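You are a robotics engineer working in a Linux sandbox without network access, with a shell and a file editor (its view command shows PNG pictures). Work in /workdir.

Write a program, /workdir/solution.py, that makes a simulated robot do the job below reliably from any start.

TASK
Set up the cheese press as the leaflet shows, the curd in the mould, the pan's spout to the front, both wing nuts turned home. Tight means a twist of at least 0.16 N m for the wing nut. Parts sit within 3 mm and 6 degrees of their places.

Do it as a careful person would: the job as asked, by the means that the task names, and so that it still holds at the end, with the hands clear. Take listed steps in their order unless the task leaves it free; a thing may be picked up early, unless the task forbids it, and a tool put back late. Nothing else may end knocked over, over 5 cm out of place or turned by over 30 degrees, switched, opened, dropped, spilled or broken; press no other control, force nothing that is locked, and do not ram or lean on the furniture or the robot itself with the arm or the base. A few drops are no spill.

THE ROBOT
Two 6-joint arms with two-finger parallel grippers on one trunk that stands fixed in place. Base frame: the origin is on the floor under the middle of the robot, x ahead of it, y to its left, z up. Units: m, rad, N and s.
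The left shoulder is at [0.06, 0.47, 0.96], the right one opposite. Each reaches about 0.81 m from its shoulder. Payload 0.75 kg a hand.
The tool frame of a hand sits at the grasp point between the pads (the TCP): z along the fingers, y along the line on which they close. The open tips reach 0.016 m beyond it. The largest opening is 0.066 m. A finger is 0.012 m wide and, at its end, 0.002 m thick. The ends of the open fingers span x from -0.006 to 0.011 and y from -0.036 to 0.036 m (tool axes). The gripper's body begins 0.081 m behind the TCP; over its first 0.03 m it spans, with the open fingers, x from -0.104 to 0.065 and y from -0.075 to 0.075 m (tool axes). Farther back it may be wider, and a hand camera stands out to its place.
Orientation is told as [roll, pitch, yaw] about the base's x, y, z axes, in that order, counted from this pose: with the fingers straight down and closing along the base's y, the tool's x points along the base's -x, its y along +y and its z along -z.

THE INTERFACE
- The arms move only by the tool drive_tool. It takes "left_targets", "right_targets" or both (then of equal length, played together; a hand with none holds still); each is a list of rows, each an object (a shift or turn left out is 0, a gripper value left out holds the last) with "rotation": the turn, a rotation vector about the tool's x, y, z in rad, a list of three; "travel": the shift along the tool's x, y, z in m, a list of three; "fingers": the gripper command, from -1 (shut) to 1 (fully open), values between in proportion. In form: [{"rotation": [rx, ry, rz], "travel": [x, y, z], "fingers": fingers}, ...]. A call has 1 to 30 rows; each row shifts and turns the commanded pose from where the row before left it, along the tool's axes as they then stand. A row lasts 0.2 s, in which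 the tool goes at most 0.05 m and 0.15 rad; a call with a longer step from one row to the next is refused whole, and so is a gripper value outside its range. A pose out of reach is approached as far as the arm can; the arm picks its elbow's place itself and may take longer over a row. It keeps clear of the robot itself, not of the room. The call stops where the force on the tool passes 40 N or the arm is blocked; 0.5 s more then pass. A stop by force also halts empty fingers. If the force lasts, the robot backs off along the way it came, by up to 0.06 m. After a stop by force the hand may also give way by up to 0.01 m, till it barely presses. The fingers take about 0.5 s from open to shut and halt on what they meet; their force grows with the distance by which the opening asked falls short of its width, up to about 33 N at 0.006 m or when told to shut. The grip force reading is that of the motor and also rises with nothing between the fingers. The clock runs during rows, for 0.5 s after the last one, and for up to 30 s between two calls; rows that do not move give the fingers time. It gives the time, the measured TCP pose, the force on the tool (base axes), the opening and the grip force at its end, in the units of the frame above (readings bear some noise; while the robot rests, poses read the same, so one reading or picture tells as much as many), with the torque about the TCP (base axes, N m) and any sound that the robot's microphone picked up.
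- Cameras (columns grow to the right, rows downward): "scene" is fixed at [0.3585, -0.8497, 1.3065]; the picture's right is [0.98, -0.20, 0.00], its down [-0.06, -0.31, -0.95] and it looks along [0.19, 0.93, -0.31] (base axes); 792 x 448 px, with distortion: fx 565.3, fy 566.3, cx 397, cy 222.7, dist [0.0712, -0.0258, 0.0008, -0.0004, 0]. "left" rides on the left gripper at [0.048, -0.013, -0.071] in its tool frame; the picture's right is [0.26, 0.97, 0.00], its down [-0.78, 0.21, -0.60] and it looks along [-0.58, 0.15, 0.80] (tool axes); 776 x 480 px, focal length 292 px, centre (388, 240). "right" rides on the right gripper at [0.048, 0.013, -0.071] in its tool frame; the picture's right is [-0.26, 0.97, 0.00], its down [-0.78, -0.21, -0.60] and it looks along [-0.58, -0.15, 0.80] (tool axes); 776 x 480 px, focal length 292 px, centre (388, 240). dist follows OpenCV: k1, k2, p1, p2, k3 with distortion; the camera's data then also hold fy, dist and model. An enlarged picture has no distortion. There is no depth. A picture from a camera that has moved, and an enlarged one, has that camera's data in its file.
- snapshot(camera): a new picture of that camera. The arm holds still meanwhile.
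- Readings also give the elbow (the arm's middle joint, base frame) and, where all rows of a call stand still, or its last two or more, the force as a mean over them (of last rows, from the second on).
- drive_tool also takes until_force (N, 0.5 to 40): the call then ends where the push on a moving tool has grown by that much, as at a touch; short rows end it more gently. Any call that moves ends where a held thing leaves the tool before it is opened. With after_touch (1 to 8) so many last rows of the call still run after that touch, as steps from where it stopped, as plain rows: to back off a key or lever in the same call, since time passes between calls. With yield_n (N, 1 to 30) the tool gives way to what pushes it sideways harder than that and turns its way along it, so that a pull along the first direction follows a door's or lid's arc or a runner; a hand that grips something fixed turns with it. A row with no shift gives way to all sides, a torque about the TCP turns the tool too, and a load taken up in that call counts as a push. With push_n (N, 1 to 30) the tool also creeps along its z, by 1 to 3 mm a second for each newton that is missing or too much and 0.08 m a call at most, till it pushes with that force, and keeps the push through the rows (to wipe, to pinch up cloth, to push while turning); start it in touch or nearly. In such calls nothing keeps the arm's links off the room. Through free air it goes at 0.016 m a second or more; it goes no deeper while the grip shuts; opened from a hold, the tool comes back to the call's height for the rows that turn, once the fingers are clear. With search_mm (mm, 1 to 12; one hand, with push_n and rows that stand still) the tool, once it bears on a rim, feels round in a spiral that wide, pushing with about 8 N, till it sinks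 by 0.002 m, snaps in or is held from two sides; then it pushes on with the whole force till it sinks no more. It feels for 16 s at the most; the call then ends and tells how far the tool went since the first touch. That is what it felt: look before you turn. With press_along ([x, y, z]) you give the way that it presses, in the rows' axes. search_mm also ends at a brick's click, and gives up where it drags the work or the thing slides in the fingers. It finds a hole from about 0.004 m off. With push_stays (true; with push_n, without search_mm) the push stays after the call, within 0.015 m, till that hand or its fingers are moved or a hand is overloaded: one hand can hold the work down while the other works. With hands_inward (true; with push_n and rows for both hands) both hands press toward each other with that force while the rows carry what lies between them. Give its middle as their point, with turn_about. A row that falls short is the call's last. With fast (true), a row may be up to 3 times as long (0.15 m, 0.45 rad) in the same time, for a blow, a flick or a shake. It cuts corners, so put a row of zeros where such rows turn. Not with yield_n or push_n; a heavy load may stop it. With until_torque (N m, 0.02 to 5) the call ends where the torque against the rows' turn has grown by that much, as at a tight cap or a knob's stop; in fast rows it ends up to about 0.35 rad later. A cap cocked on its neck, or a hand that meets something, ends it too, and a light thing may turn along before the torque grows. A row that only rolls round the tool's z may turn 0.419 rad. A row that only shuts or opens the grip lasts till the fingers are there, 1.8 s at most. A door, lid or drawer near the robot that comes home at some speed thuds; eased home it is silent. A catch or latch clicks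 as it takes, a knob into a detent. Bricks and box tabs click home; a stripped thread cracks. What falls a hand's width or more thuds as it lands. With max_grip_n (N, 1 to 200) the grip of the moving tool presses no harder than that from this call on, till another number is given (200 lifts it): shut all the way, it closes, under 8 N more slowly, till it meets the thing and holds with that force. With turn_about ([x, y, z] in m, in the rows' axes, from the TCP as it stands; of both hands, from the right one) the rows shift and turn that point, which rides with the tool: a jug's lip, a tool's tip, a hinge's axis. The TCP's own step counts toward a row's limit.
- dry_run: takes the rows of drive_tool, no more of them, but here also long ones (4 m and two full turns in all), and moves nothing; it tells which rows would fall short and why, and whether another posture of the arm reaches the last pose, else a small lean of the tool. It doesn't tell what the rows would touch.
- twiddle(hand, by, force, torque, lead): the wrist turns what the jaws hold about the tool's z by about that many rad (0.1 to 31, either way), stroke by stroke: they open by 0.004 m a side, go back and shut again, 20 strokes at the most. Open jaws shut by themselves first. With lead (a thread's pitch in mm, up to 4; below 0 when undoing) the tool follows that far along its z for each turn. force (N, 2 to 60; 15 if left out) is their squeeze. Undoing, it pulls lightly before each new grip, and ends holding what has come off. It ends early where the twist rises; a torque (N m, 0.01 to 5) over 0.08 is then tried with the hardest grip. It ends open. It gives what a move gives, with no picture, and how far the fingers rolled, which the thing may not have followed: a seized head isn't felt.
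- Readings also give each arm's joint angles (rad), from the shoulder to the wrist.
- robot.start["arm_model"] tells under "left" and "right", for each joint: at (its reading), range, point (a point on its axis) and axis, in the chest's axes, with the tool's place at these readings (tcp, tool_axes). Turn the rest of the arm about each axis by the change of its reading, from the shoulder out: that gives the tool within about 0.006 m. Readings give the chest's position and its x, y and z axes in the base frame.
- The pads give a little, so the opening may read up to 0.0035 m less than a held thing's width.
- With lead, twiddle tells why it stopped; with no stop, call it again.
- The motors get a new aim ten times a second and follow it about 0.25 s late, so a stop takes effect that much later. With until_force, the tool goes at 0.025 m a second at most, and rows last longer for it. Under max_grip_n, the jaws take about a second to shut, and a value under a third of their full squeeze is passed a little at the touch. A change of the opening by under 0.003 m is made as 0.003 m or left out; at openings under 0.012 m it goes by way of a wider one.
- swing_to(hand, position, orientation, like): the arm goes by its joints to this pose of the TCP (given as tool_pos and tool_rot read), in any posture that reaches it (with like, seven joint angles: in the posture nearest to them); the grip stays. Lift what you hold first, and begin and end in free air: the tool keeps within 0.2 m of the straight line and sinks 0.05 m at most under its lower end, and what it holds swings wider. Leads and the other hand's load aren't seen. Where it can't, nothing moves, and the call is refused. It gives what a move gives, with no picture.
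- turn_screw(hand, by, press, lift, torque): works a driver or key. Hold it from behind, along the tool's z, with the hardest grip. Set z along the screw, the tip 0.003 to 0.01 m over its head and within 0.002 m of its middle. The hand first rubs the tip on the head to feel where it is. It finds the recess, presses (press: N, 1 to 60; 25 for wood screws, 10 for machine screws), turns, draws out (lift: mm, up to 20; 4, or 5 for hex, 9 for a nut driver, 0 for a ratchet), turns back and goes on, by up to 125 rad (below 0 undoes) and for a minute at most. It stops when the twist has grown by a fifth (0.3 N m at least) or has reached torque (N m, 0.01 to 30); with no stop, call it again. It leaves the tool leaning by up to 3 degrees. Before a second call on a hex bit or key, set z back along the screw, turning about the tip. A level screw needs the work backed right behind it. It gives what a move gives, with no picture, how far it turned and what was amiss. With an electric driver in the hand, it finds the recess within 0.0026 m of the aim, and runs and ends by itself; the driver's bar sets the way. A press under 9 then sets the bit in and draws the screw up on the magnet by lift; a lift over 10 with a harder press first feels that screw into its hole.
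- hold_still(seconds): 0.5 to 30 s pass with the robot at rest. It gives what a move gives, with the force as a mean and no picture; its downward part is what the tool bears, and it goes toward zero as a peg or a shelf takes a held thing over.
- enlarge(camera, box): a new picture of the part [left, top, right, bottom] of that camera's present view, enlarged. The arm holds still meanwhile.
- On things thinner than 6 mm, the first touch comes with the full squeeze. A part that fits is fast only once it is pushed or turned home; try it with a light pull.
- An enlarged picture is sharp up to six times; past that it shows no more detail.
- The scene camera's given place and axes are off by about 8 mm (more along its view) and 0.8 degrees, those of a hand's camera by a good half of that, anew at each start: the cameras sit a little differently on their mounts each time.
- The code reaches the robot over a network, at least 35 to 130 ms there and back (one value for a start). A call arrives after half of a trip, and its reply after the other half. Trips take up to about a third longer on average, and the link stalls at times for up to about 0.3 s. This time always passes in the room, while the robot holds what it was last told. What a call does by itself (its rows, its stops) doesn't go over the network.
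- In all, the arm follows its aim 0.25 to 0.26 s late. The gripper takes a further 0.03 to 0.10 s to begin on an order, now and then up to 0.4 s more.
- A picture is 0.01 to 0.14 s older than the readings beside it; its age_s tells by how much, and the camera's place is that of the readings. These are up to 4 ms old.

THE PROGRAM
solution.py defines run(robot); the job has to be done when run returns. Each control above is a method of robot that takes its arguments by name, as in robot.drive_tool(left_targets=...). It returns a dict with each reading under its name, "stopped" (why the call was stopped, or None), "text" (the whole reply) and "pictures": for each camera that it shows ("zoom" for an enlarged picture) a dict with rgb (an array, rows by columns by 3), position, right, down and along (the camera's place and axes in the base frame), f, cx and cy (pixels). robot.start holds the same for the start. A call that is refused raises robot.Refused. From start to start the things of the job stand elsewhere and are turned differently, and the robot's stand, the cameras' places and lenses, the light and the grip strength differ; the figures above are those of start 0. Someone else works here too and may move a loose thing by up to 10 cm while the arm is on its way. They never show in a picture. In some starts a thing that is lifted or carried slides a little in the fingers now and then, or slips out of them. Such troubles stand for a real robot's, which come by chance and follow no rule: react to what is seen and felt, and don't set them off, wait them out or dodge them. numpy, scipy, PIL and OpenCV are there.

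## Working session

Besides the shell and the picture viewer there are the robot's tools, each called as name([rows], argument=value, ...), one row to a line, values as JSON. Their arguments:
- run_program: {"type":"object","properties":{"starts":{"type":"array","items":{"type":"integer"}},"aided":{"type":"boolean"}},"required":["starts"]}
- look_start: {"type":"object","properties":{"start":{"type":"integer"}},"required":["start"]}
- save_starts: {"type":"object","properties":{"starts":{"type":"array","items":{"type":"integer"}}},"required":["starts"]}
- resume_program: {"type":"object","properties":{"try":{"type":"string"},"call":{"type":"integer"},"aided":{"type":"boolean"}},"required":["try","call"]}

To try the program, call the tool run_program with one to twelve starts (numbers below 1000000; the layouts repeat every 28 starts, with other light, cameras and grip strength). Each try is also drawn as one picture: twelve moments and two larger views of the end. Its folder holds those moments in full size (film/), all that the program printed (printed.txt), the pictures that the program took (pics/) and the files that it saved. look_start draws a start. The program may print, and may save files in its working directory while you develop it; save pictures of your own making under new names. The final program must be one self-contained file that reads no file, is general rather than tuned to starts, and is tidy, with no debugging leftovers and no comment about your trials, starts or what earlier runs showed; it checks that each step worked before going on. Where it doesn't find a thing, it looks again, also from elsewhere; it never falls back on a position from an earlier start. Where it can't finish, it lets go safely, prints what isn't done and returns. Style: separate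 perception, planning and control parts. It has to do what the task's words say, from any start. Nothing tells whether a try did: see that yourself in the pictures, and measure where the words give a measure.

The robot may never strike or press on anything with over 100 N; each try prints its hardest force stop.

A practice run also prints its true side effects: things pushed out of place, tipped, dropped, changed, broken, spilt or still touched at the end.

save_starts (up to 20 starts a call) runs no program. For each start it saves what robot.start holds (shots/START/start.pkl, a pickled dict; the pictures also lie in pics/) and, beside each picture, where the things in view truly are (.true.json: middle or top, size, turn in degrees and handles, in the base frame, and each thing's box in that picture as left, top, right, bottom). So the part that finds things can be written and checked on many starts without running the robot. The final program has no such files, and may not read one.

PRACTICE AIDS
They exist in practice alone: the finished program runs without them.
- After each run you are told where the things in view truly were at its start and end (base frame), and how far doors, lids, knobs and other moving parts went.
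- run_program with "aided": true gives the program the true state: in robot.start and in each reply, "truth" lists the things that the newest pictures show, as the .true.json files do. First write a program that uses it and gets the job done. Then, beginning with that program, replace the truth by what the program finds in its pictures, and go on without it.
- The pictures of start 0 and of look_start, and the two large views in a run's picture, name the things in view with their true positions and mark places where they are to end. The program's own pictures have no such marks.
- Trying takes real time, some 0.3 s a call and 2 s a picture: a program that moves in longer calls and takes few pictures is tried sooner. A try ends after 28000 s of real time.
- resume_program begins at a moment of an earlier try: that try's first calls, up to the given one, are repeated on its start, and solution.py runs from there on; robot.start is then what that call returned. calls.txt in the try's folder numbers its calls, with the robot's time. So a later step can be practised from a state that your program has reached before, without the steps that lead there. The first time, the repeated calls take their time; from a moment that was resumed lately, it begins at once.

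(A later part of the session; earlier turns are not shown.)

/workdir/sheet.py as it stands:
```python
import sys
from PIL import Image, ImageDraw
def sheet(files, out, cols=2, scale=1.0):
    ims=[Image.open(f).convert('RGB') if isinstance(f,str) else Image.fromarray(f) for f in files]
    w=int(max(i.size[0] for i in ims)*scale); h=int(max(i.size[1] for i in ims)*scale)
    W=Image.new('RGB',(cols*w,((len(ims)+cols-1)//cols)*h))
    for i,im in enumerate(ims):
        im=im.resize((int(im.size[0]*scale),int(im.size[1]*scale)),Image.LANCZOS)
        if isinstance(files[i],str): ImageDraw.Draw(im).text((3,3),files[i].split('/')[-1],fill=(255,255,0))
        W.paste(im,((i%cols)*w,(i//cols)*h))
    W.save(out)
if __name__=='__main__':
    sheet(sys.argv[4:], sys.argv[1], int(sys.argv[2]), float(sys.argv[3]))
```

```bash
cd /workdir && cat src/d_calibration.py src/m_control.py src/tap.txt
```

```text
# ---- Calibration: the cameras against the fingers, the joints against the counter's speckles ----

class Shot(View):
    """A picture of a hand camera, with the joint readings at which it was taken."""

    def __init__(self, picture, arm):
        super().__init__(picture, None)
        told = shift(picture["position"])
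        axes = np.stack([picture["right"], picture["down"], picture["along"]], 1)
        told[:3, :3] = Rotation.from_matrix(axes).as_matrix()
        self.arm, self.opening = arm, arm.opening
        self.reading = joint_angles(arm.shoulder, told @ invert(CAMERA_MOUNT[arm.side]))
        self.calibrate()

    def calibrate(self):
        self.tool = tool_pose(self.arm.shoulder, self.reading + self.arm.offsets)
        self.pose = self.tool @ self.arm.mount
        self.blockers = [(fingers_shape(self.opening), self.tool)]

    def in_hand(self):
        """The same picture, with the tool frame for its world."""
        view = copy.copy(self)
        view.pose, view.blockers = self.arm.mount, [(fingers_shape(self.opening), HOME)]
        return view

    def free_of_fingers(self):
        mask = np.full(self.rgb.shape[:2], 255, np.uint8)
        for solid in fingers_shape(self.opening).solids:
            outline = self.project(carry(self.tool, solid.corners))[0].clip(-9000, 9000)
            cv2.fillConvexPoly(mask, cv2.convexHull(outline.astype(np.int32)), 0)
        return cv2.erode(mask, np.ones((7, 7), np.uint8))


def calibrate_camera(arm, shots):
    views = [shot.in_hand() for shot in shots]
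    for view in views:
        view.blockers = []
    spread = np.r_[[4 * MM] * 3, [0.6 * DEG] * 3]
    fits = [fit_pose(views, FingerEdges(shots[0].opening), shift(guess * MM), spread,
                     np.array([6, 3, 1.5, 1, 0.5, 0.5]) * MM, pivot=arm.mount)
            for guess in np.r_[[[0, 0, 0]], 5 * np.eye(3), -5 * np.eye(3)]]
    fingers, support = max(fits, key=lambda fit: fit[1])
    arm.mount = invert(fingers) @ arm.mount
    return support


class Chart:
    """A level patch of the workplace as a picture from straight above."""

    def __init__(self, low, high, cell):
        self.low, self.cell = np.array(low, float), cell
        rows, columns = np.ceil((np.array(high) - low) / cell).astype(int)
        self.spots = self.spot(np.stack(np.meshgrid(np.arange(columns), np.arange(rows)), -1))

    def spot(self, pixels):
        return self.low + np.asarray(pixels)[..., ::-1] * self.cell

    def pixel(self, spots):
        return ((np.asarray(spots)[..., :2] - self.low) / self.cell)[..., ::-1]

    def draw(self, shot, height):
        """The shot as it looks on this level, and how squarely it sees each spot (0: not at all)."""
        points = np.dstack([self.spots, np.full(self.spots.shape[:2], height)])
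        pixels = shot.project(points)[0].astype(np.float32)
        seen = cv2.remap(shot.free_of_fingers(), pixels, None, cv2.INTER_NEAREST) > 0
        steepness = (shot.eye[2] - height) / norm(points - shot.eye, axis=-1)
        return cv2.remap(shot.rgb, pixels, None, cv2.INTER_LINEAR), (seen * steepness).astype(np.float32)


WORKPLACE = ([0.2, -0.85], [0.9, 0.85])
USUAL_COUNTER_HEIGHT = 0.91


def speckles(shot, chart, height):
    picture, quality = chart.draw(shot, height)
    grey = cv2.cvtColor(picture, cv2.COLOR_RGB2GRAY)
    mask = cv2.erode(np.uint8(quality > 0.6), np.ones((11, 11), np.uint8))
    sift = cv2.SIFT_create(2500, contrastThreshold=0.012)
    unique = {point.pt: point for point in sift.detect(grey, mask) if point.size < 8}
    points, looks = sift.compute(grey, [cv2.KeyPoint(*point.pt, point.size, 0) for point in unique.values()])
    return chart.spot(np.reshape([point.pt for point in points], (-1, 2))), looks


def common_speckles(first, second):
    """The same spots of the counter in two charts, which may lie some centimetres apart."""
    (spots_a, looks_a), (spots_b, looks_b) = first, second
    if min(len(spots_a), len(spots_b)) < 20:
        return None
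    near = np.uint8(cdist(spots_a, spots_b) < 0.09)
    matches = cv2.BFMatcher().knnMatch(looks_a, looks_b, 2, near)
    pairs = np.array([(m[0].queryIdx, m[0].trainIdx) for m in matches
                      if len(m) == 2 and m[0].distance < 0.75 * m[1].distance])
    if len(pairs) < 20:
        return None
    a, b = spots_a[pairs[:, 0]], spots_b[pairs[:, 1]]
    agree = cv2.findHomography(a, b, cv2.RANSAC, 1.2 * MM)[1].ravel() > 0
    keep = np.flatnonzero(agree)[::1 + agree.sum() // 50]
    return (a[keep], b[keep]) if agree.sum() >= 15 else None


def calibrate_joints(arms, shots):
    """Finds the joints' offsets and the counter's height; returns that height and the misfit left."""
    chart = Chart(*WORKPLACE, 1.2 * MM)
    features = [speckles(shot, chart, USUAL_COUNTER_HEIGHT) for shot in shots]
    owners, rays = [], []
    for i, j in itertools.combinations(range(len(shots)), 2):
        common = common_speckles(features[i], features[j])
        if common is not None:
            owners += [(i, j)] * len(common[0])
            rays.append([carry(invert(shots[k].pose), np.insert(spots, 2, USUAL_COUNTER_HEIGHT, axis=1))
                         for k, spots in zip((i, j), common)])
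    if len(owners) < 200:
        raise Trouble("the counter shows too little pattern to calibrate the arms")
    owners, rays = np.array(owners).T, np.concatenate(rays, axis=1)
    arm_of = [arms.index(shot.arm) for shot in shots]
    shoulders, mounts = np.array([arm.shoulder for arm in arms]), np.array([arm.mount for arm in arms])
    readings = np.array([shot.reading for shot in shots])
    jitter = np.r_[[0.1 * MM] * 3, [0.5e-3] * 3]
    spread = np.r_[0.03, np.tile(np.r_[0.02, 0.02, 0.02, 0.06, 0.03, 0.06, [0.15 * MM] * 3, [1.5e-3] * 3], len(arms)),
                   np.tile(jitter, len(shots))]

    def unpack(x):
        x = x * spread
        per_arm, per_shot = x[1:1 + 12 * len(arms)].reshape(-1, 12), x[1 + 12 * len(arms):].reshape(-1, 6)
        return USUAL_COUNTER_HEIGHT + x[0], per_arm[:, :6], mounts @ nudge(per_arm[:, 6:]), nudge(per_shot)

    def gaps(x):
        height, offsets, cameras, shakes = unpack(x)
        poses = (tool_pose(shoulders[arm_of], readings + offsets[arm_of]) @ cameras[arm_of] @ shakes)[owners]
        ways = np.einsum("...ij,...j->...i", poses[..., :3, :3], rays)
        spots = poses[..., :2, 3] + ways[..., :2] * (height - poses[..., 2:3, 3]) / ways[..., 2:]
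        return spots[0] - spots[1]

    x = np.zeros(len(spread))
    for tolerance in np.array([40, 10, 4, 2, 1, 0.6, 0.6, 0.6]) * MM:
        gap = gaps(x)
        weight = np.repeat(1 / (1 + (gap ** 2).sum(1) / tolerance ** 2) / tolerance, 2)
        slope = np.stack([(gaps(x + step) - gap).ravel() * 1e3 for step in 1e-3 * np.eye(len(x))], 1) * weight[:, None]
        x -= np.linalg.solve(slope.T @ slope + np.eye(len(x)), slope.T @ (gap.ravel() * weight) + x)
    height, offsets, cameras, _ = unpack(x)
    for arm, offset, camera in zip(arms, offsets, cameras):
        arm.offsets, arm.mount = offset, camera
    for shot in shots:
        shot.calibrate()
    return height, np.median(norm(gaps(x), axis=1)), x


# ======================================================================================
# CONTROL
# ======================================================================================

class Arm:
    """One arm with its calibration. Postures are true joint angles: readings plus offsets."""

    FRICTION = np.array([1.5, 8.0, 7.0, 1.5, 3.5, 3.5]) * 1e-3
    FINGERS_DOWN = turn(Y, math.pi)

    def __init__(self, robot, side):
        self.robot, self.side = robot, side
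        self.mirror = np.array([-1, 1, 1, -1, 1, -1] if side == "left" else [1] * 6)
        self.shoulder = np.array(robot.start["chest position"]) + [0.06, -0.47 * self.mirror[0], 0]
        self.offsets, self.mount = np.zeros(6), CAMERA_MOUNT[side]
        self.aim = None
        self.slack = np.array([-self.FRICTION, self.FRICTION])
        self.note(robot.start)

    def note(self, reply):
        tool = shift(reply[f"{self.side}_tool_pos"]) @ self.FINGERS_DOWN
        tool[:3, :3] = Rotation.from_euler("xyz", reply[f"{self.side}_tool_rot"]).as_matrix() @ tool[:3, :3]
        coarse = np.delete(reply[f"{self.side}_joint angles"], 2) * self.mirror
        fine = joint_angles(self.shoulder, tool)
        self.reading = fine if np.all(abs(fine - coarse) < 0.01) else coarse
        self.opening = reply[f"{self.side}_width"]
        self.force = np.array(reply[f"{self.side}_force"])
        self.moment = np.array(reply[f"{self.side}_moment"])
        self.stopped = reply.get("stopped")

    @property
    def q(self):
        return self.reading + self.offsets

    @property
    def tool(self):
        return tool_pose(self.shoulder, self.q)

    def posture(self, tool):
        return joint_angles(self.shoulder, tool)

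    def sag(self, q):
        """How far gravity pulls each joint from its aim."""
        upper, fore, wrist, tool = link_poses(self.shoulder, q)
        hand, arm = tool[..., :3, 2], fore[..., :3, 2]
        levers = [0 * hand, 2.5 * hand + 8.3 * arm + 15.3 * upper[..., :3, :3] @ unit(UPPER_ARM),
                  1.1 * hand + 8.7 * arm, 9.8 * hand, 3.8 * hand, -1.7 * tool[..., :3, 0]]
        axes = [0 * hand, upper[..., :3, 1], upper[..., :3, 1], arm, wrist[..., :3, 1], hand]
        return 1e-3 * np.stack([(np.cross(lever, -Z) * axis).sum(-1) for lever, axis in zip(levers, axes)], -1)

    def swing(self, q):
        """An absolute move through free air, after which the motors' aim is known."""
        aim = q - self.offsets - self.sag(q)
        tool = tool_pose(self.shoulder, aim)
        turned = Rotation.from_matrix((tool @ self.FINGERS_DOWN)[:3, :3]).as_euler("xyz")
        self.note(self.robot.swing_to(hand=self.side, position=place_of(tool).tolist(), orientation=turned.tolist(),
                                      like=np.insert(aim * self.mirror, 2, 0).tolist()))
        self.aim = aim

    def lag(self):
        return self.aim - self.reading + self.sag(self.q)

    def paced(self, path, speed):
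        """Postures along a path, one for each row, easing in and out."""
        path = np.concatenate([[self.q], path])
        tools = tool_pose(self.shoulder, path)
        steps = difference(tools[:-1], tools[1:])
        rows = np.maximum(norm(steps[:, :3], axis=1) / (0.2 * speed), norm(steps[:, 3:], axis=1) / min(0.3, 2 * speed))
        rows = np.r_[0, np.cumsum(np.maximum(rows, abs(np.diff(path, axis=0)).max(1) / 0.3) + 1e-9)]
        count = math.ceil(rows[-1]) + (2 if rows[-1] > 1 else 0)
        pace = np.minimum(np.minimum(np.arange(1, count + 1) / 2, np.arange(count, 0, -1) / 3), 1)
        marks = np.cumsum(pace) / pace.sum() * rows[-1]
        return np.stack([np.interp(marks, rows, column) for column in path.T], 1)

    def send(self, aims, fingers=None, **options):
        """Plays joint aims as rows. False if the robot stopped on the way."""
        for first in range(0, len(aims), 30):
            chunk = np.concatenate([[self.aim], aims[first:first + 30]])
            tools = tool_pose(self.shoulder, chunk)
            steps = difference(tools[:-1], tools[1:])
            rows = [{"travel": step[:3].tolist(), "rotation": step[3:].tolist()} for step in steps]
            if fingers is not None:
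                rows[0]["fingers"] = float(np.clip(2 * fingers / FULL_OPENING - 1, -1, 1))
            if norm(steps[:, :3], axis=1).max() > 0.049 or norm(steps[:, 3:], axis=1).max() > 0.149:
                options["fast"] = True
            self.note(self.robot.drive_tool(**{f"{self.side}_targets": rows}, **options))
            self.aim = chunk[-1]
            if self.stopped:
                return False
        return True

    def follow(self, path, speed=0.2, rest=0, **options):
        """Goes along postures, leading each joint by its sag and its friction."""
        postures = self.paced(path, speed)
        lead, last, way, aims = self.lag(), self.q, np.zeros(6), []
        for q in postures:
            moving = abs(q - last) > 3e-4
            way = np.where(moving, np.sign(q - last), way)
            last = np.where(moving, q, last)
            lead = np.where(way == 0, lead, np.where(way > 0, self.slack[1], self.slack[0]))
            aims.append(last - self.offsets + lead)
        aims = np.array(aims) - self.sag(postures)
        if not self.send(np.concatenate([aims, aims[-1:].repeat(rest, 0)]), **options):
            return False
        for joint in np.flatnonzero(way):
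            usual = way[joint] * self.FRICTION[joint]
            self.slack[int(way[joint] > 0), joint] = np.clip(self.lag()[joint], usual - 0.008, usual + 0.008)
        return True


# ---- development only ----
import pickle as _pk, time as _tm, traceback as _tb
class Tap:
    def __init__(s, robot):
        s._r = robot; s.start = robot.start; s.Refused = robot.Refused; s.log = []; s.last = robot.start; s.truth = {}; s._see(robot.start)
    def _see(s, r):
        if r.get("truth"): s.truth_now = r["truth"]
    def __getattr__(s, name):
        f = getattr(s._r, name)
        def g(**kw):
            t = _tm.time(); r = f(**kw); s._see(r)
            e = {k: v for k, v in r.items() if k != "pictures"}
            e["pictures"] = {c: {k: v for k, v in p.items() if k != "rgb"} for c, p in r.get("pictures", {}).items()}
            e.update(n=len(s.log) + 1, name=name, kw=kw, real=_tm.time() - t, wall=t); s.log.append(e)
            if "time_s" in r: s.last = r
            return r
        return g
    def save(s): _pk.dump(s.log, open("log.pkl", "wb"))
np.set_printoptions(precision=2, suppress=True, linewidth=200)
```

```bash
cd /workdir && cat dev.py; cat exp/e6.py; cat exp/e7.py
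```

```text
import json, glob, pickle, os, sys, time
from PIL import Image
for _f in sorted(glob.glob('/workdir/src/[a-z]_*.py')): exec(compile(open(_f).read(), _f, 'exec'))
np.set_printoptions(precision=2,suppress=True,linewidth=200)
from sheet import sheet
def picture(f):
    c=json.load(open(f.replace('.png','.json')))
    c={k:(np.array(v) if isinstance(v,list) else v) for k,v in c.items()}
    c['rgb']=np.array(Image.open(f).convert('RGB')); return c
def rawpose(c):
    T=shift(c['position']); u,s,vt=np.linalg.svd(np.stack([c['right'],c['down'],c['along']],1)); T[:3,:3]=u@vt; return T
def draw(view,bodies,scale=1,crop=None,step=None,col=(255,0,255),others=()):
    im=cv2.resize(view.rgb,None,fx=scale,fy=scale,interpolation=cv2.INTER_CUBIC)
    for i,(s,T) in enumerate(bodies):
        P,_=visible_edges(view,s,T,[b for j,b in enumerate(bodies) if j!=i]+list(others),step or s.radius/30)
        for u in (view.project(P)[0]+.5)*scale-.5: cv2.circle(im,(int(u[0]*16),int(u[1]*16)),12,col,-1,cv2.LINE_AA,4)
    if crop is not None:
        x0,y0,x1,y1=(np.array(crop)*scale).astype(int); im=im[max(0,y0):y1,max(0,x0):x1]
    return im
def measure(make,par,views,poses,spread,reaches=(2,1,.6,.4,.4,.4),fixed=(),sig=3.0,tool_fit=True):
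    """fit shape parameters (mm) and one pose per view"""
    par=dict(par); names=[k for k in par if k not in fixed]; poses=[p.copy() for p in poses]; p0=dict(par); tot=np.zeros((len(views),6))
    for reach in reaches:
        rows=[];nv=len(views)
        for i,v in enumerate(views):
            s=(make(i,**par)); T=poses[i]; eye=carry(invert(T),v.eye); step=s.radius/50
            P,D=s.edges(eye,step); Pw=carry(T,P); m=v.shows(Pw,[(s,T)]); piv=shift(carry(T,s.centre))
            tr=trace_edges(v,Pw[m],D[m]@T[:3,:3].T,piv,reach*MM)
            G=np.zeros((m.sum(),len(names)+6*nv)); G[:,len(names)+6*i:len(names)+6*i+6]=tr.gain
            for j,k in enumerate(names):
                for e in (1e-3,-1e-3,1e-4):
                    P2=make(i,**{**par,k:par[k]+e}).edges(eye,step)[0]
                    if P2.shape==P.shape and abs(P2-P).max()<1e-4: G[:,j]=(((P2-P)[m]@T[:3,:3].T)*tr.gain[:,:3]).sum(1)/e; break
                else: print('no jac',k)
            tr.gain=G; rows.append(vars(tr).values())
        tr=EdgeTrace(*joined(rows)); sp=np.r_[[sig]*len(names),np.tile(spread,nv)]; st=np.zeros(len(sp))
        cur=np.r_[[par[k]-p0[k] for k in names],tot.ravel()]
        for tol in (3,2.5,2,1.5,1.2):
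            o,t=matched_edges(tr,st,tol); W=tr.gain.T*t*.3
            H=W@tr.gain+np.diag(sp**-2.); st=np.linalg.solve(H,W@o-cur/sp**2)
        for j,k in enumerate(names): par[k]+=st[j]
        for i in range(nv):
            piv=shift(carry(poses[i],make(i,**par).centre)); d=st[len(names)+6*i:][:6]; tot[i]+=d; poses[i]=piv@nudge(d)@invert(piv)@poses[i]
    sd=np.sqrt(np.diag(np.linalg.inv(H)))
    print(' '.join(f'{k}={par[k]:.2f}({sd[j]:.2f})' for j,k in enumerate(names)),'support %.2f'%t.mean())
    return par,poses
class FakeRobot:
    def __init__(s,start): s.start=pickle.load(open(f'/workdir/shots/{start%28}/start.pkl','rb'))
def truth_of(start): return json.load(open(f'/workdir/shots/{start%28}/pics/000_scene.true.json'))['things']
def load_survey(run,n=16,cal=True):
    start=int(run.split('start')[-1]); rb=FakeRobot(start); arms={s:Arm(rb,s) for s in ('right','left')}
    fs=[f for f in sorted(glob.glob(f'/workdir/runs/{run}/pics/*.png')) if not f.split('/')[-1].startswith('000') and f[:-4].endswith(('left','right'))][:n]
    shots=[Shot(picture(f),arms[f[:-4].split('_')[-1]]) for f in fs]
    cf=f'/workdir/runs/{run}/cal.pkl'; h=None
    if cal:
        if not os.path.exists(cf):
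            for a in arms.values(): calibrate_camera(a,[s for s in shots if s.arm is a])
            for s in shots: s.calibrate()
            h=calibrate_joints(list(arms.values()),shots)[0]
            pickle.dump((h,{k:(a.offsets,a.mount) for k,a in arms.items()}),open(cf,'wb'))
        h,c=pickle.load(open(cf,'rb'))
        for k,a in arms.items(): a.offsets,a.mount=c[k]
        for s in shots: s.calibrate()
    return arms,shots,h
SURVEY = np.array([[0.29, 0.34, 0.75, 0.74, 1.63, 1.43], [0.7, -0.11, 1.35, 0.41, 1.23, 2.07], [-0.31, 0.15, 1.0, 0.23, 1.41, 2.77], [-0.34, -0.53, 1.69, 0.67, 1.55, 1.22], [0.75,-0.15,1.2,0,1.95,0.0], [1.14, -0.03, 1.29, -0.7, 1.4, -2.69], [0.77, 0.13, 1.08, -0.45, 1.31, -2.56], [0.22, 0.3, 0.82, -0.93, 1.91, -2.85]])
PARK = np.array([-0.2,-0.8,1.85,0,1.8,0])
def run(robot):
    robot = Tap(robot); S = []; t0=_tm.time()
    rng = np.random.default_rng(1)
    for side in ("right", "left"):
        a = Arm(robot, side)
        q = a.q; q[1] -= .3; q[4] = 1.9; a.swing(q)
        for q in SURVEY * a.mirror:
            a.follow([q], 0.25, rest=1); S.append((side, 'big', q, a.q, a.aim, a.stopped))
            robot.snapshot(camera=side)
        if side == "right":
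            for k in range(3):
                T = shift([0.3,-0.4,1.21] if k==0 else [.42,-.25,1.22] if k==1 else [.5,-.45,1.22]) @ leaning(.3, [.1,.5,.7][k])
                a.follow([a.posture(T)], .25)
                for i in range(3):
                    G = shift(rng.normal(size=3) * [.01, .002, .001][i]) @ T; q = a.posture(G)
                    for j in range(3):
                        a.follow([q], .05, rest=k % 2); S.append((side, 'it%d' % j, q, a.q, a.aim, a.stopped))
                    a.send(a.aim[None]); S.append((side, 'wait', q, a.q, a.aim, a.stopped))
        a.follow([PARK * a.mirror], .25)
    _pk.dump(S, open('servo.pkl', 'wb')); robot.save(); print('sim', robot.last['time_s'], 'real', _tm.time()-t0, t0 % 10000)
def run(robot):
    robot = Tap(robot); S = []
    a = Arm(robot, "right")
    q0 = np.array([0.0,0.1,1.1,0,1.5,0.0])
    a.swing(q0)
    for k in range(8): a.send((q0-a.sag(q0)+(-1)**k*.016*(1-k/8))[None])
    a.send((q0-a.sag(q0))[None])
    for name,row,n in [('zero',{'travel':[0,0,0]},1),('1um',{'travel':[0,1e-6,0]},1),('.1mm',{'travel':[0,1e-4,0]},1),('.3mm',{'travel':[0,3e-4,0]},1),('1mm',{'travel':[0,1e-3,0]},1),('.1mmx10',{'travel':[0,1e-4,0]},10),('3mm',{'travel':[0,3e-3,0]},1),('roll',{'rotation':[0,0,.05]},1),('zero2',{'travel':[0,0,0]},1)]:
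        out=[]
        for i in range(10):
            r=robot.drive_tool(right_targets=[{k:[x*(-1)**i for x in v] for k,v in row.items()}]*n+[{'travel':[0,0,0]}]*3); a.note(r)
            out.append(np.r_[r['right_mean force'],(a.q-q0)*1e3])
        out=np.array(out); print(name,'Fx',out[:,0].round(1),'Fz',out[:,2].round(1),'\n   q0',out[:,3].round(1),'q sd',out[:,3:].std(0).round(1))
    robot.save()
```

View /workdir/start0/pics/000_scene.png

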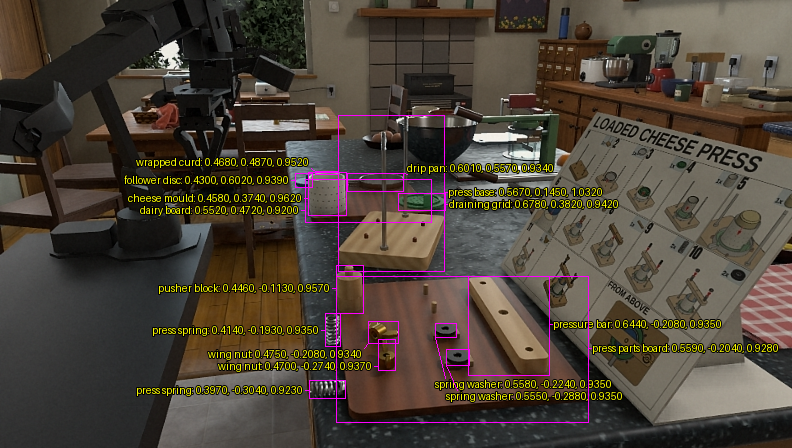

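```bash
cd /workdir && cat m1.py m2.py sheet.py; ls runs/010_start3 runs/010_start3/pics runs/007_start3/pics runs/009_start3/pics | head -150; head -60 truth_all.txt; cat shots/3/pics/000_scene.true.json | head -c 3000
```

```text
exec(open('dev.py').read())
SH={'left':np.array([.06,.47,.96]),'right':np.array([.06,-.47,.96])}
MOUNT={'left':nudge(np.array([0.04806,-0.01282,-0.07036,-0.54401,-0.4187,1.26392])),'right':nudge(np.array([0.04806,0.01274,-0.07101,-0.44755,-0.5824,1.75929]))}
OFF={'left':np.radians([-0.16,0.07,-0.13,-1.0,-0.16,-4.8]),'right':np.radians([-0.86,-0.21,0.19,1.54,0.1,-0.94])}
CAM={'left':np.r_[np.array([-1.0,4.7,1.3])*MM,np.radians([.03,.24,0])],'right':np.r_[np.array([1.2,.5,1.2])*MM,np.radians([-.41,.4,0])]}
def v3(f,h):
    c=picture(glob.glob(f+'*.png')[0]); T=rawpose(c)@invert(MOUNT[h]); q=joint_angles(SH[h],T)
    M=MOUNT[h].copy(); M[:3,3]+=CAM[h][:3]; M[:3,:3]=turn(CAM[h][3:])[:3,:3]@M[:3,:3]
    return View(c,tool_pose(SH[h],q+OFF[h])@M)
TR=json.load(open('shots/3/pics/000_scene.true.json'))['things']
if __name__=='__main__':
    for t in TR: print(t['name'],t['centre'],t['yaw'],t['tilt'],t['foot_top_z'])
exec(open('m1.py').read().split("if __name__")[0])
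P='runs/007_start3/pics/';Q='runs/009_start3/pics/';R8='runs/008_start3/pics/'
def at(x,y,z,yaw): return shift([x,y,z])@turn(Z,yaw*DEG)
def pan(i,ro=60,ri=57,rc=58,h=18,zc=16,fl=2,sw=9,si=7,sl=88,s0=6,s1=18):
    return Shape(Lathe([(0,0),(ro,0),(ro,h),(rc,h),(ri,zc),(ri,fl),(0,fl)]),box((-sw,-si),(-sl,-59),(s0,s1)),box((si,sw),(-sl,-59),(s0,s1)),box((-si,si),(-sl,-59),(s0,s0+2)))
def grid(i,ro=55.5,h=8,r1=43,r2=41.5,r3=40,h1=15,h2=12,t0=48,t1=52,tw=11,th=34):
    return Shape(Lathe([(0,0),(ro,0),(ro,h),(r1,h),(r1,h1),(r2,h1),(r3,h2),(r3,h),(0,h)]),box((t0,t1),(-tw,tw),(h,th)))
def mould(i,ro=39,rc=37.3,ri=36.2,h=75,zc=72): return Shape(Lathe([(ri,0),(ro,0),(ro,h),(rc,h),(ri,zc)]))
def curd(i,r0=30,r1=32,r2=32,r3=28,z1=5,z2=50,h=55): return Shape(Lathe([(0,0),(r0,0),(r1,z1),(r2,z2),(r3,h),(0,h)]))
def follower(i,ro=35.5,h=10,rk=8,rc=6,zc=26,top=28): return Shape(Lathe([(0,0),(ro,0),(ro,h),(rk,h),(rk,zc),(rc,top),(0,top)]))
def pusher(i,ro=18,h=50,rk=6,rc=4,zc=62,top=64): return Shape(Lathe([(0,0),(ro,0),(ro,h),(rk,h),(rk,zc),(rc,top),(0,top)]))
def washer(i,ro=13,h=5,rc=5,ri=4.3,zc=4.2): return Shape(Lathe([(ri,0),(ro,0),(ro,h),(rc,h),(ri,zc)]))
def bar(i,l=232,w=36,h=20,rr=6,rh=5.3,rm=6.8,d=100): return Shape(slab(l,w,0,h,rr),holes=[(rh,-d,0,h),(rh,d,0,h),(rm,0,0,h)])
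def spring(i,ro=9,ri=6.3,h=40): return Shape(Lathe([(ri,0),(ro,0),(ro,h),(ri,h)]))
import inspect
def go(make,views,T,fixed,spread=(3e-3,3e-3,2e-3,.01,.01,.05),reaches=(3,2,1,.6,.4,.4)):
    par={k:v.default for k,v in inspect.signature(make).parameters.items() if k!='i'}
    s=make(0,**par); poses=[fit_pose([v],s,T,np.array([5e-3,5e-3,1e-3,.003,.003,.03]),[8e-3,4e-3,2e-3])[0] for v in views]
    print(make.__name__,end=': '); par,poses=measure(make,par,views,poses,np.array(spread),reaches,fixed)
    print('   ',[ (place_of(p)*1e3).round(1).tolist() for p in poses])
    return [draw(v,[(make(i,**par),p)]) for i,(v,p) in enumerate(zip(views,poses))]
if __name__=='__main__':
    I=[]
    I+=go(pan,[v3(P+'032','left'),v3(P+'029','left')],at(.522,.4,.925,-90),('ro','h'))
    I+=go(grid,[v3(P+'036','left'),v3(P+'027','left')],at(.534,.178,.925,104),('ro','th'))
    sheet(I,'/tmp/s1.png',2)
    I=go(mould,[v3(Q+'020','left')],at(.385,.215,.925,0),('ro','h'))
    I+=go(curd,[v3(P+'039','left'),v3(P+'043','left')],at(.375,.33,.925,0),('h',))
    I+=go(follower,[v3(P+'048','left'),v3(P+'051','left')],at(.393,.516,.915,0),('ro','top'))[:1]
    sheet(I,'/tmp/s2.png',2)
    I=go(pusher,[v3(P+'076','right'),v3(P+'014','right')],at(.352,-.485,.925,0),('ro','top'))[:1]
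    I+=go(washer,[v3(P+'067','right')],at(.465,-.354,.933,0),('ro','h'),reaches=(1,.6,.4,.3,.3))
    I+=go(bar,[v3(P+'082','right')],at(.563,-.424,.925,92),('l','h'))
    I+=go(spring,[v3(P+'071','right')],at(.428,-.474,.925,0),('ro','h'))
    sheet(I,'/tmp/s3.png',2)
import sys
from PIL import Image, ImageDraw
def sheet(files, out, cols=2, scale=1.0):
    ims=[Image.open(f).convert('RGB') if isinstance(f,str) else Image.fromarray(f) for f in files]
    w=int(max(i.size[0] for i in ims)*scale); h=int(max(i.size[1] for i in ims)*scale)
    W=Image.new('RGB',(cols*w,((len(ims)+cols-1)//cols)*h))
    for i,im in enumerate(ims):
        im=im.resize((int(im.size[0]*scale),int(im.size[1]*scale)),Image.LANCZOS)
        if isinstance(files[i],str): ImageDraw.Draw(im).text((3,3),files[i].split('/')[-1],fill=(255,255,0))
        W.paste(im,((i%cols)*w,(i//cols)*h))
    W.save(out)
if __name__=='__main__':
    sheet(sys.argv[4:], sys.argv[1], int(sys.argv[2]), float(sys.argv[3]))
runs/007_start3/pics:
000_left.json
000_left.png
000_right.json
000_right.png
000_scene.json
000_scene.png
003_right.json
003_right.png
005_right.json
005_right.png
008_right.json
008_right.png
010_right.json
010_right.png
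012_right.json
012_right.png
014_right.json
014_right.png
018_left.json
018_left.png
020_left.json
020_left.png
022_left.json
022_left.png
025_left.json
025_left.png
027_left.json
027_left.png
029_left.json
029_left.png
031_left.json
031_left.png
032_zoom.json
032_zoom.png
035_left.json
035_left.png
036_zoom.json
036_zoom.png
038_left.json
038_left.png
039_zoom.json
039_zoom.png
040_zoom.json
040_zoom.png
042_left.json
042_left.png
043_zoom.json
043_zoom.png
044_zoom.json
044_zoom.png
047_left.json
047_left.png
048_zoom.json
048_zoom.png
050_left.json
050_left.png
051_zoom.json
051_zoom.png
055_left.json
055_left.png
056_zoom.json
056_zoom.png
059_right.json
059_right.png
060_zoom.json
060_zoom.png
063_right.json
063_right.png
064_zoom.json
064_zoom.png
066_right.json
066_right.png
067_zoom.json
067_zoom.png
070_right.json
070_right.png
071_zoom.json
071_zoom.png
075_right.json
075_right.png
076_zoom.json
076_zoom.png
077_zoom.json
077_zoom.png
081_right.json
081_right.png
082_zoom.json
082_zoom.png

runs/009_start3/pics:
000_left.json
000_left.png
000_right.json
000_right.png
000_scene.json
000_scene.png
003_left.json
003_left.png
004_zoom.json
004_zoom.png
005_zoom.json
005_zoom.png
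010_left.json
010_left.png
011_zoom.json
011_zoom.png
012_zoom.json
012_zoom.png
015_zoom.json
015_zoom.png
019_left.json
019_left.png
020_zoom.json
020_zoom.png
025_right.json
025_right.png
026_zoom.json
026_zoom.png
027_zoom.json
027_zoom.png
028_zoom.json
028_zoom.png
029_zoom.json
029_zoom.png

runs/010_start3:
calls.txt
film
film.png
log.pkl
match.pkl
pics
printed.txt
servo.pkl
solution.py

runs/010_start3/pics:
000_left.json
000_left.png
000_right.json
000_right.png
000_scene.json
000_scene.png
003_right.json
003_right.png
006_right.json
006_right.png
008_right.json
008_right.png
== 0 [0.3585, -0.8497, 1.3065] [0.1897, 0.9302, -0.3141] 565.3
   press base         [0.567, 0.145, 1.032] [0.24, 0.16, 0.235] -114.0 0 [0.915, 1.15] 
   drip pan           [0.601, 0.557, 0.934] [0.12, 0.148, 0.018] -90.0 0 [0.925, 0.943] 
   draining grid      [0.678, 0.382, 0.942] [0.111, 0.111, 0.034] -87.0 0 [0.925, 0.959] 
   cheese mould       [0.458, 0.374, 0.962] [0.078, 0.078, 0.075] 139.0 0 [0.925, 1.0] 
   wrapped curd       [0.468, 0.487, 0.952] [0.066, 0.066, 0.055] -90.0 0 [0.925, 0.98] 
   follower disc      [0.43, 0.602, 0.939] [0.071, 0.071, 0.028] 50.0 0 [0.925, 0.953] 
   pusher block       [0.446, -0.113, 0.957] [0.036, 0.036, 0.064] -49.0 0 [0.925, 0.989] 
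   pressure bar       [0.644, -0.208, 0.935] [0.232, 0.036, 0.02] -93.0 0 [0.925, 0.945] 
   press spring       [0.414, -0.193, 0.935] [0.018, 0.018, 0.04] 90.0 0 [0.915, 0.955] 
   spring washer      [0.558, -0.224, 0.935] [0.026, 0.026, 0.005] -93.0 0 [0.933, 0.938] 
   press spring       [0.397, -0.304, 0.923] [0.018, 0.018, 0.04] -96.0 90 [0.912, 0.935] 
   spring washer      [0.555, -0.288, 0.935] [0.026, 0.026, 0.005] -93.0 0 [0.933, 0.938] 
   wing nut           [0.475, -0.208, 0.934] [0.046, 0.018, 0.024] 128.0 90 [0.925, 0.943] 
   wing nut           [0.47, -0.274, 0.937] [0.046, 0.018, 0.024] -93.0 0 [0.925, 0.949] 
   press parts board  [0.559, -0.204, 0.928] [0.32, 0.27, 0.026] -93.0 0 [0.915, 0.941] 
   dairy board        [0.552, 0.472, 0.92] [0.32, 0.27, 0.01] -90.0 0 [0.915, 0.925] 
== 1 [0.2486, -0.849, 1.4819] [0.2621, 0.8285, -0.4948] 524.7
   press base         [0.534, 0.095, 1.032] [0.24, 0.16, 0.235] -178.0 0 [0.915, 1.15] 
   drip pan           [0.496, 0.479, 0.934] [0.12, 0.148, 0.018] -92.0 0 [0.925, 0.943] 
   draining grid      [0.503, 0.282, 0.942] [0.111, 0.111, 0.034] -137.0 0 [0.925, 0.959] 
   cheese mould       [0.369, 0.314, 0.962] [0.078, 0.078, 0.075] -178.0 0 [0.925, 1.0] 
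   wrapped curd       [0.36, 0.414, 0.952] [0.066, 0.066, 0.055] -92.0 0 [0.925, 0.98] 
   follower disc      [0.372, 0.58, 0.935] [0.071, 0.071, 0.028] -179.0 11 [0.914, 0.956] 
   pusher block       [0.293, -0.053, 0.933] [0.036, 0.036, 0.064] -169.0 90 [0.914, 0.952] 
   pressure bar       [0.538, -0.283, 0.935] [0.232, 0.036, 0.02] -89.0 0 [0.925, 0.945] 
   press spring       [0.495, -0.131, 0.945] [0.018, 0.018, 0.04] -26.0 0 [0.925, 0.965] 
   spring washer      [0.453, -0.304, 0.935] [0.026, 0.026, 0.005] -89.0 0 [0.933, 0.938] 
   press spring       [0.395, -0.18, 0.945] [0.018, 0.018, 0.04] -113.0 0 [0.925, 0.965] 
   spring washer      [0.454, -0.369, 0.935] [0.026, 0.026, 0.005] -89.0 0 [0.933, 0.938] 
   wing nut           [0.367, -0.265, 0.937] [0.046, 0.018, 0.024] -89.0 0 [0.925, 0.949] 
   wing nut           [0.346, -0.354, 0.934] [0.046, 0.018, 0.024] 37.0 90 [0.925, 0.943] 
   press parts board  [0.453, -0.284, 0.928] [0.32, 0.27, 0.026] -89.0 0 [0.915, 0.941] 
   dairy board        [0.444, 0.396, 0.92] [0.32, 0.27, 0.01] -92.0 0 [0.915, 0.925] 
== 2 [0.2943, -0.8372, 1.5049] [0.1923, 0.839, -0.509] 533.2
   press base         [0.573, 0.105, 1.032] [0.24, 0.16, 0.235] -92.0 0 [0.915, 1.15] 
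   drip pan           [0.52, 0.523, 0.934] [0.12, 0.148, 0.018] 108.0 0 [0.925, 0.943] 
   draining grid      [0.508, 0.348, 0.942] [0.111, 0.111, 0.034] -97.0 0 [0.925, 0.959] 
   cheese mould       [0.364, 0.352, 0.962] [0.078, 0.078, 0.075] -1.0 0 [0.925, 1.0] 
   wrapped curd       [0.366, 0.467, 0.952] [0.066, 0.066, 0.055] -4.0 0 [0.925, 0.98] 
   follower disc      [0.373, 0.597, 0.939] [0.071, 0.071, 0.028] 30.0 0 [0.925, 0.953] 
   pusher block       [0.384, -0.085, 0.957] [0.036, 0.036, 0.064] 178.0 0 [0.925, 0.989] 
   pressure bar       [0.509, -0.267, 0.935] [0.232, 0.036, 0.02] 94.0 0 [0.925, 0.945] 
   press spring       [0.578, -0.128, 0.945] [0.018, 0.018, 0.04] -60.0 0 [0.925, 0.965] 
   spring washer      [0.438, -0.241, 0.935] [0.026, 0.026, 0.005] -93.0 0 [0.933, 0.938] 
   press spring       [0.396, -0.149, 0.945] [0.018, 0.018, 0.04] 100.0 0 [0.925, 0.965] 
   spring washer      [0.435, -0.306, 0.935] [0.026, 0.026, 0.005] -93.0 0 [0.933, 0.938] 
   wing nut           [0.335, -0.249, 0.934] [0.046, 0.018, 0.024] -146.0 90 [0.925, 0.943] 
   wing nut           [0.344, -0.311, 0.934] [0.046, 0.018, 0.024] -48.0 90 [0.925, 0.943] 
   press parts board  [0.439, -0.221, 0.928] [0.32, 0.27, 0.026] -93.0 0 [0.915, 0.941] 
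   dairy board        [0.453, 0.431, 0.92] [0.32, 0.27, 0.01] -97.0 0 [0.915, 0.925] 
== 3 [-0.0398, -0.9442, 1.2824] [0.5648, 0.7867, -0.2493] 591.5
   press base         [0.506, -0.035, 1.032] [0.24, 0.16, 0.235] -91.0 0 [0.915, 1.15] 
   drip pan           [0.508, 0.4, 0.934] [0.12, 0.148, 0.018] -90.0 0 [0.925, 0.943] 
   draining grid      [0.534, 0.178, 0.942] [0.111, 0.111, 0.034] 104.0 0 [0.925, 0.959] 
   cheese mould       [0.385, 0.215, 0.962] [0.078, 0.078, 0.075] -90.0 0 [0.925, 1.0] 
   wrapped curd       [0.375, 0.33, 0.952] [0.066, 0.066, 0.055] -90.0 0 [0.925, 0.98] 
   follower disc      [0.393, 0.516, 0.929] [0.071, 0.071, 0.028] 6.0 0 [0.915, 0.943] 
   pusher block       [0.352, -0.485, 0.957] [0.036, 0.036, 0.064] -97.0 0 [0.925, 0.989] 
   pressure bar       [0.563, -0.424, 0.935] [0.232, 0.036, 0.02] 92.0 0 [0.925, 0.945] 
{"time_s": 0.0, "things": [{"name": "press base", "centre": [0.506, -0.035, 1.032], "size": [0.24, 0.16, 0.235], "yaw": -91.0, "tilt": 0, "foot_top_z": [0.915, 1.15], "box": [282, 149, 419, 298]}, {"name": "drip pan", "centre": [0.508, 0.4, 0.934], "size": [0.12, 0.148, 0.018], "yaw": -90.0, "tilt": 0, "foot_top_z": [0.925, 0.943], "box": [247, 204, 285, 224]}, {"name": "draining grid", "centre": [0.534, 0.178, 0.942], "size": [0.111, 0.111, 0.034], "yaw": 104.0, "tilt": 0, "foot_top_z": [0.925, 0.959], "box": [281, 216, 333, 244]}, {"name": "cheese mould", "centre": [0.385, 0.215, 0.962], "size": [0.078, 0.078, 0.075], "yaw": -90.0, "tilt": 0, "foot_top_z": [0.925, 1.0], "box": [209, 205, 253, 251]}, {"name": "wrapped curd", "centre": [0.375, 0.33, 0.952], "size": [0.066, 0.066, 0.055], "yaw": -90.0, "tilt": 0, "foot_top_z": [0.925, 0.98], "box": [191, 206, 217, 237]}, {"name": "follower disc", "centre": [0.393, 0.516, 0.929],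 "size": [0.071, 0.071, 0.028], "yaw": 6.0, "tilt": 0, "foot_top_z": [0.915, 0.943], "box": [174, 207, 193, 222]}, {"name": "pusher block", "centre": [0.352, -0.485, 0.957], "size": [0.036, 0.036, 0.064], "yaw": -97.0, "tilt": 0, "foot_top_z": [0.925, 0.989], "box": [426, 346, 461, 411]}, {"name": "pressure bar", "centre": [0.563, -0.424, 0.935], "size": [0.232, 0.036, 0.02], "yaw": 92.0, "tilt": 0, "foot_top_z": [0.925, 0.945], "box": [465, 291, 613, 367]}, {"name": "press spring", "centre": [0.577, -0.228, 0.945], "size": [0.018, 0.018, 0.04], "yaw": 80.0, "tilt": 0, "foot_top_z": [0.925, 0.965], "box": [440, 263, 451, 288]}, {"name": "spring washer", "centre": [0.465, -0.354, 0.935], "size": [0.026, 0.026, 0.005], "yaw": -91.0, "tilt": 0, "foot_top_z": [0.933, 0.938], "box": [433, 319, 454, 331]}, {"name": "press spring", "centre": [0.428, -0.474, 0.945], "size": [0.018, 0.018, 0.04], "yaw": 46.0, "tilt": 0, "foot_top_z": [0.925, 0.965], "box": [478, 342, 494, 378]}, {"name": "spring washer", "centre": [0.464, -0.419, 0.935], "size": [0.026, 0.026, 0.005], "yaw": -91.0, "tilt": 0, "foot_top_z": [0.933, 0.938], "box": [465, 335, 487, 349]}, {"name": "wing nut", "centre": [0.411, -0.218, 0.934], "size": [0.046, 0.018, 0.024], "yaw": 146.0, "tilt": 90, "foot_top_z": [0.925, 0.943], "box": [342, 297, 373, 313]}, {"name": "wing nut", "centre": [0.391, -0.375, 0.934], "size": [0.046, 0.018, 0.024], "yaw": 53.0, "tilt": 90, "foot_top_z": [0.925, 0.943], "box": [400, 337, 420, 356]}, {"name": "dairy board", "centre": [0.46, 0.315, 0.92], "size": [0.32, 0.27, 0.01], "yaw": -90.0, "tilt": 0, "foot_top_z": [0.915, 0.925], "box": [167, 211, 335, 262]}, {"name": "press parts board", "centre": [0.465, -0.334, 0.928], "size": [0.32, 0.27, 0.026], "yaw": -91.0, "tilt": 0, "foot_top_z":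 [0.915, 0.941], "box": [299, 277, 574, 417]}]}
```

```bash
cd /workdir && python3 sheet.py /tmp/s.png 4 0.6 $(ls runs/010_start1/pics/*.png | grep -v 000_ | head -16); cat sv.py
```

```text
exec(open('dev.py').read())
rng=np.random.default_rng(int(sys.argv[1]))
S=np.array([.06,-.47,.96]); M=CAMERA_MOUNT['right']; F=fingers_shape(.066)
HP=np.concatenate([F.corners]+[b.corners for b in HAND_BODY])
gx,gy=combinations(np.arange(.28,.8,.04),np.arange(-.72,.22,.04)); G=np.c_[gx,gy,0*gx+.915]
need=np.where((gx<.74)&(gy>-.68),1,.3)*np.where(gy>.1,.5,1)
ctr=np.where((gy>-.12)|(gx>.66)|(gy<-.6),1,.25)*(gx>.33)
C=[]
dummy={'rgb':np.zeros((480,776,3),np.uint8),'f':292.2,'cx':388,'cy':240}
def cam(q,x): return tool_pose(S,q+x[:6])@nudge(x[6:12])@M
while len(C)<700:
    az=rng.uniform(-.3,1.1); r=rng.uniform(.2,.56); la=az+rng.uniform(-1.6,1.6); lean=rng.uniform(0,.9); sp=rng.uniform(-np.pi,np.pi)
    T=shift([S[0]+r*np.cos(az),S[1]+r*np.sin(az),0])@leaning(la,lean,sp); T[2,3]=1.195-carry(T,HP)[:,2].min()
    q=joint_angles(S,T)
    if np.isnan(q).any() or (q<JOINT_RANGE[0]+.2).any() or (q>JOINT_RANGE[1]-np.array([.2,.2,.2,.2,.08,.25])).any() or q[4]<.5 or q[2]<.55 or abs(q[3])>1.3: continue
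    v=View(dummy,T@M); v.blockers=[(F,T)]; m=v.shows(G); ray=G-v.eye; d=norm(ray,axis=1); cs=-ray[:,2]/d
    w=m*np.clip((cs-.62)/.2,0,1)*np.clip(.45/d,0,1)
    if (w*need).sum()<45: continue
    px=v.project(G)[0]; J=np.zeros((len(G),2,13))
    for k in range(13):
        x=np.zeros(13); x[k]=1e-5; v.pose=cam(q,x); J[:,:,k]=(v.on_level(px,.915+x[12])-G)[:,:2]/1e-5
    C.append((q,w,J))
W=[joint_angles(S,shift([.06+r*np.cos(a),-.47+r*np.sin(a),z])@leaning(a,l,s)) for r,a,z,l,s in [(.5,.8,1.16,.5,0),(.45,.3,.94,0,1.5),(.45,.3,.94,0,-1.5),(.55,.7,.95,.3,0),(.4,.2,.94,.7,0)]]
JW=[]
for q in W:
    T=tool_pose(S,q); p=place_of(T); Jq=np.zeros((3,13))
    for k in range(1,6):
        x=np.zeros(6); x[k]=1e-5; Jq[:,k]=(place_of(tool_pose(S,q+x))-p)/1e-5
    Jq[2,12]=-1; JW.append(Jq)
JW=np.concatenate(JW); prior=np.diag(np.array([.01,.03,.03,.06,.03,.06,3e-4,3e-4,3e-4,3e-3,3e-3,3e-3,.02])**-2.)
def score(ix):
    w=np.array([C[i][1] for i in ix]); J=np.array([C[i][2] for i in ix]); cov=(np.minimum(w.sum(0),2.2)/2.2*need).sum()/need.sum(); worst=(np.minimum(w.max(0),.6)/.6*need).sum()/need.sum()
    ww=w*ctr; tot=ww.sum(0)+1e-9; mean=(ww[:,:,None,None]*J).sum(0)/tot[:,None,None]; D=((J-mean)*np.sqrt(ww)[:,:,None,None]).reshape(-1,13)
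    H=prior+D.T@D/(2e-3)**2; err=np.sqrt(np.trace(JW@np.linalg.solve(H,JW.T))/len(W))*1e3
    return cov+2*worst-.25*err,cov,worst,err
ix=list(rng.choice(len(C),7)); best=score(ix)
for it in range(9000):
    j=ix.copy(); j[rng.integers(7)]=rng.integers(len(C)); s=score(j)
    if s[0]>best[0]: ix,best=j,s
Q=np.array([C[i][0] for i in ix]); q0=np.array([1.05,.33,.85,0,1.98,1.05])
o=min(itertools.permutations(range(7)),key=lambda p:abs(np.diff(np.r_[[q0],Q[list(p)]],axis=0)).max(1).sum())
print(best); print(Q[list(o)].round(2).tolist())
print((np.array([C[i][1] for i in ix]).sum(0).reshape(13,-1)[::-1,::-1]).round().astype(int))
```

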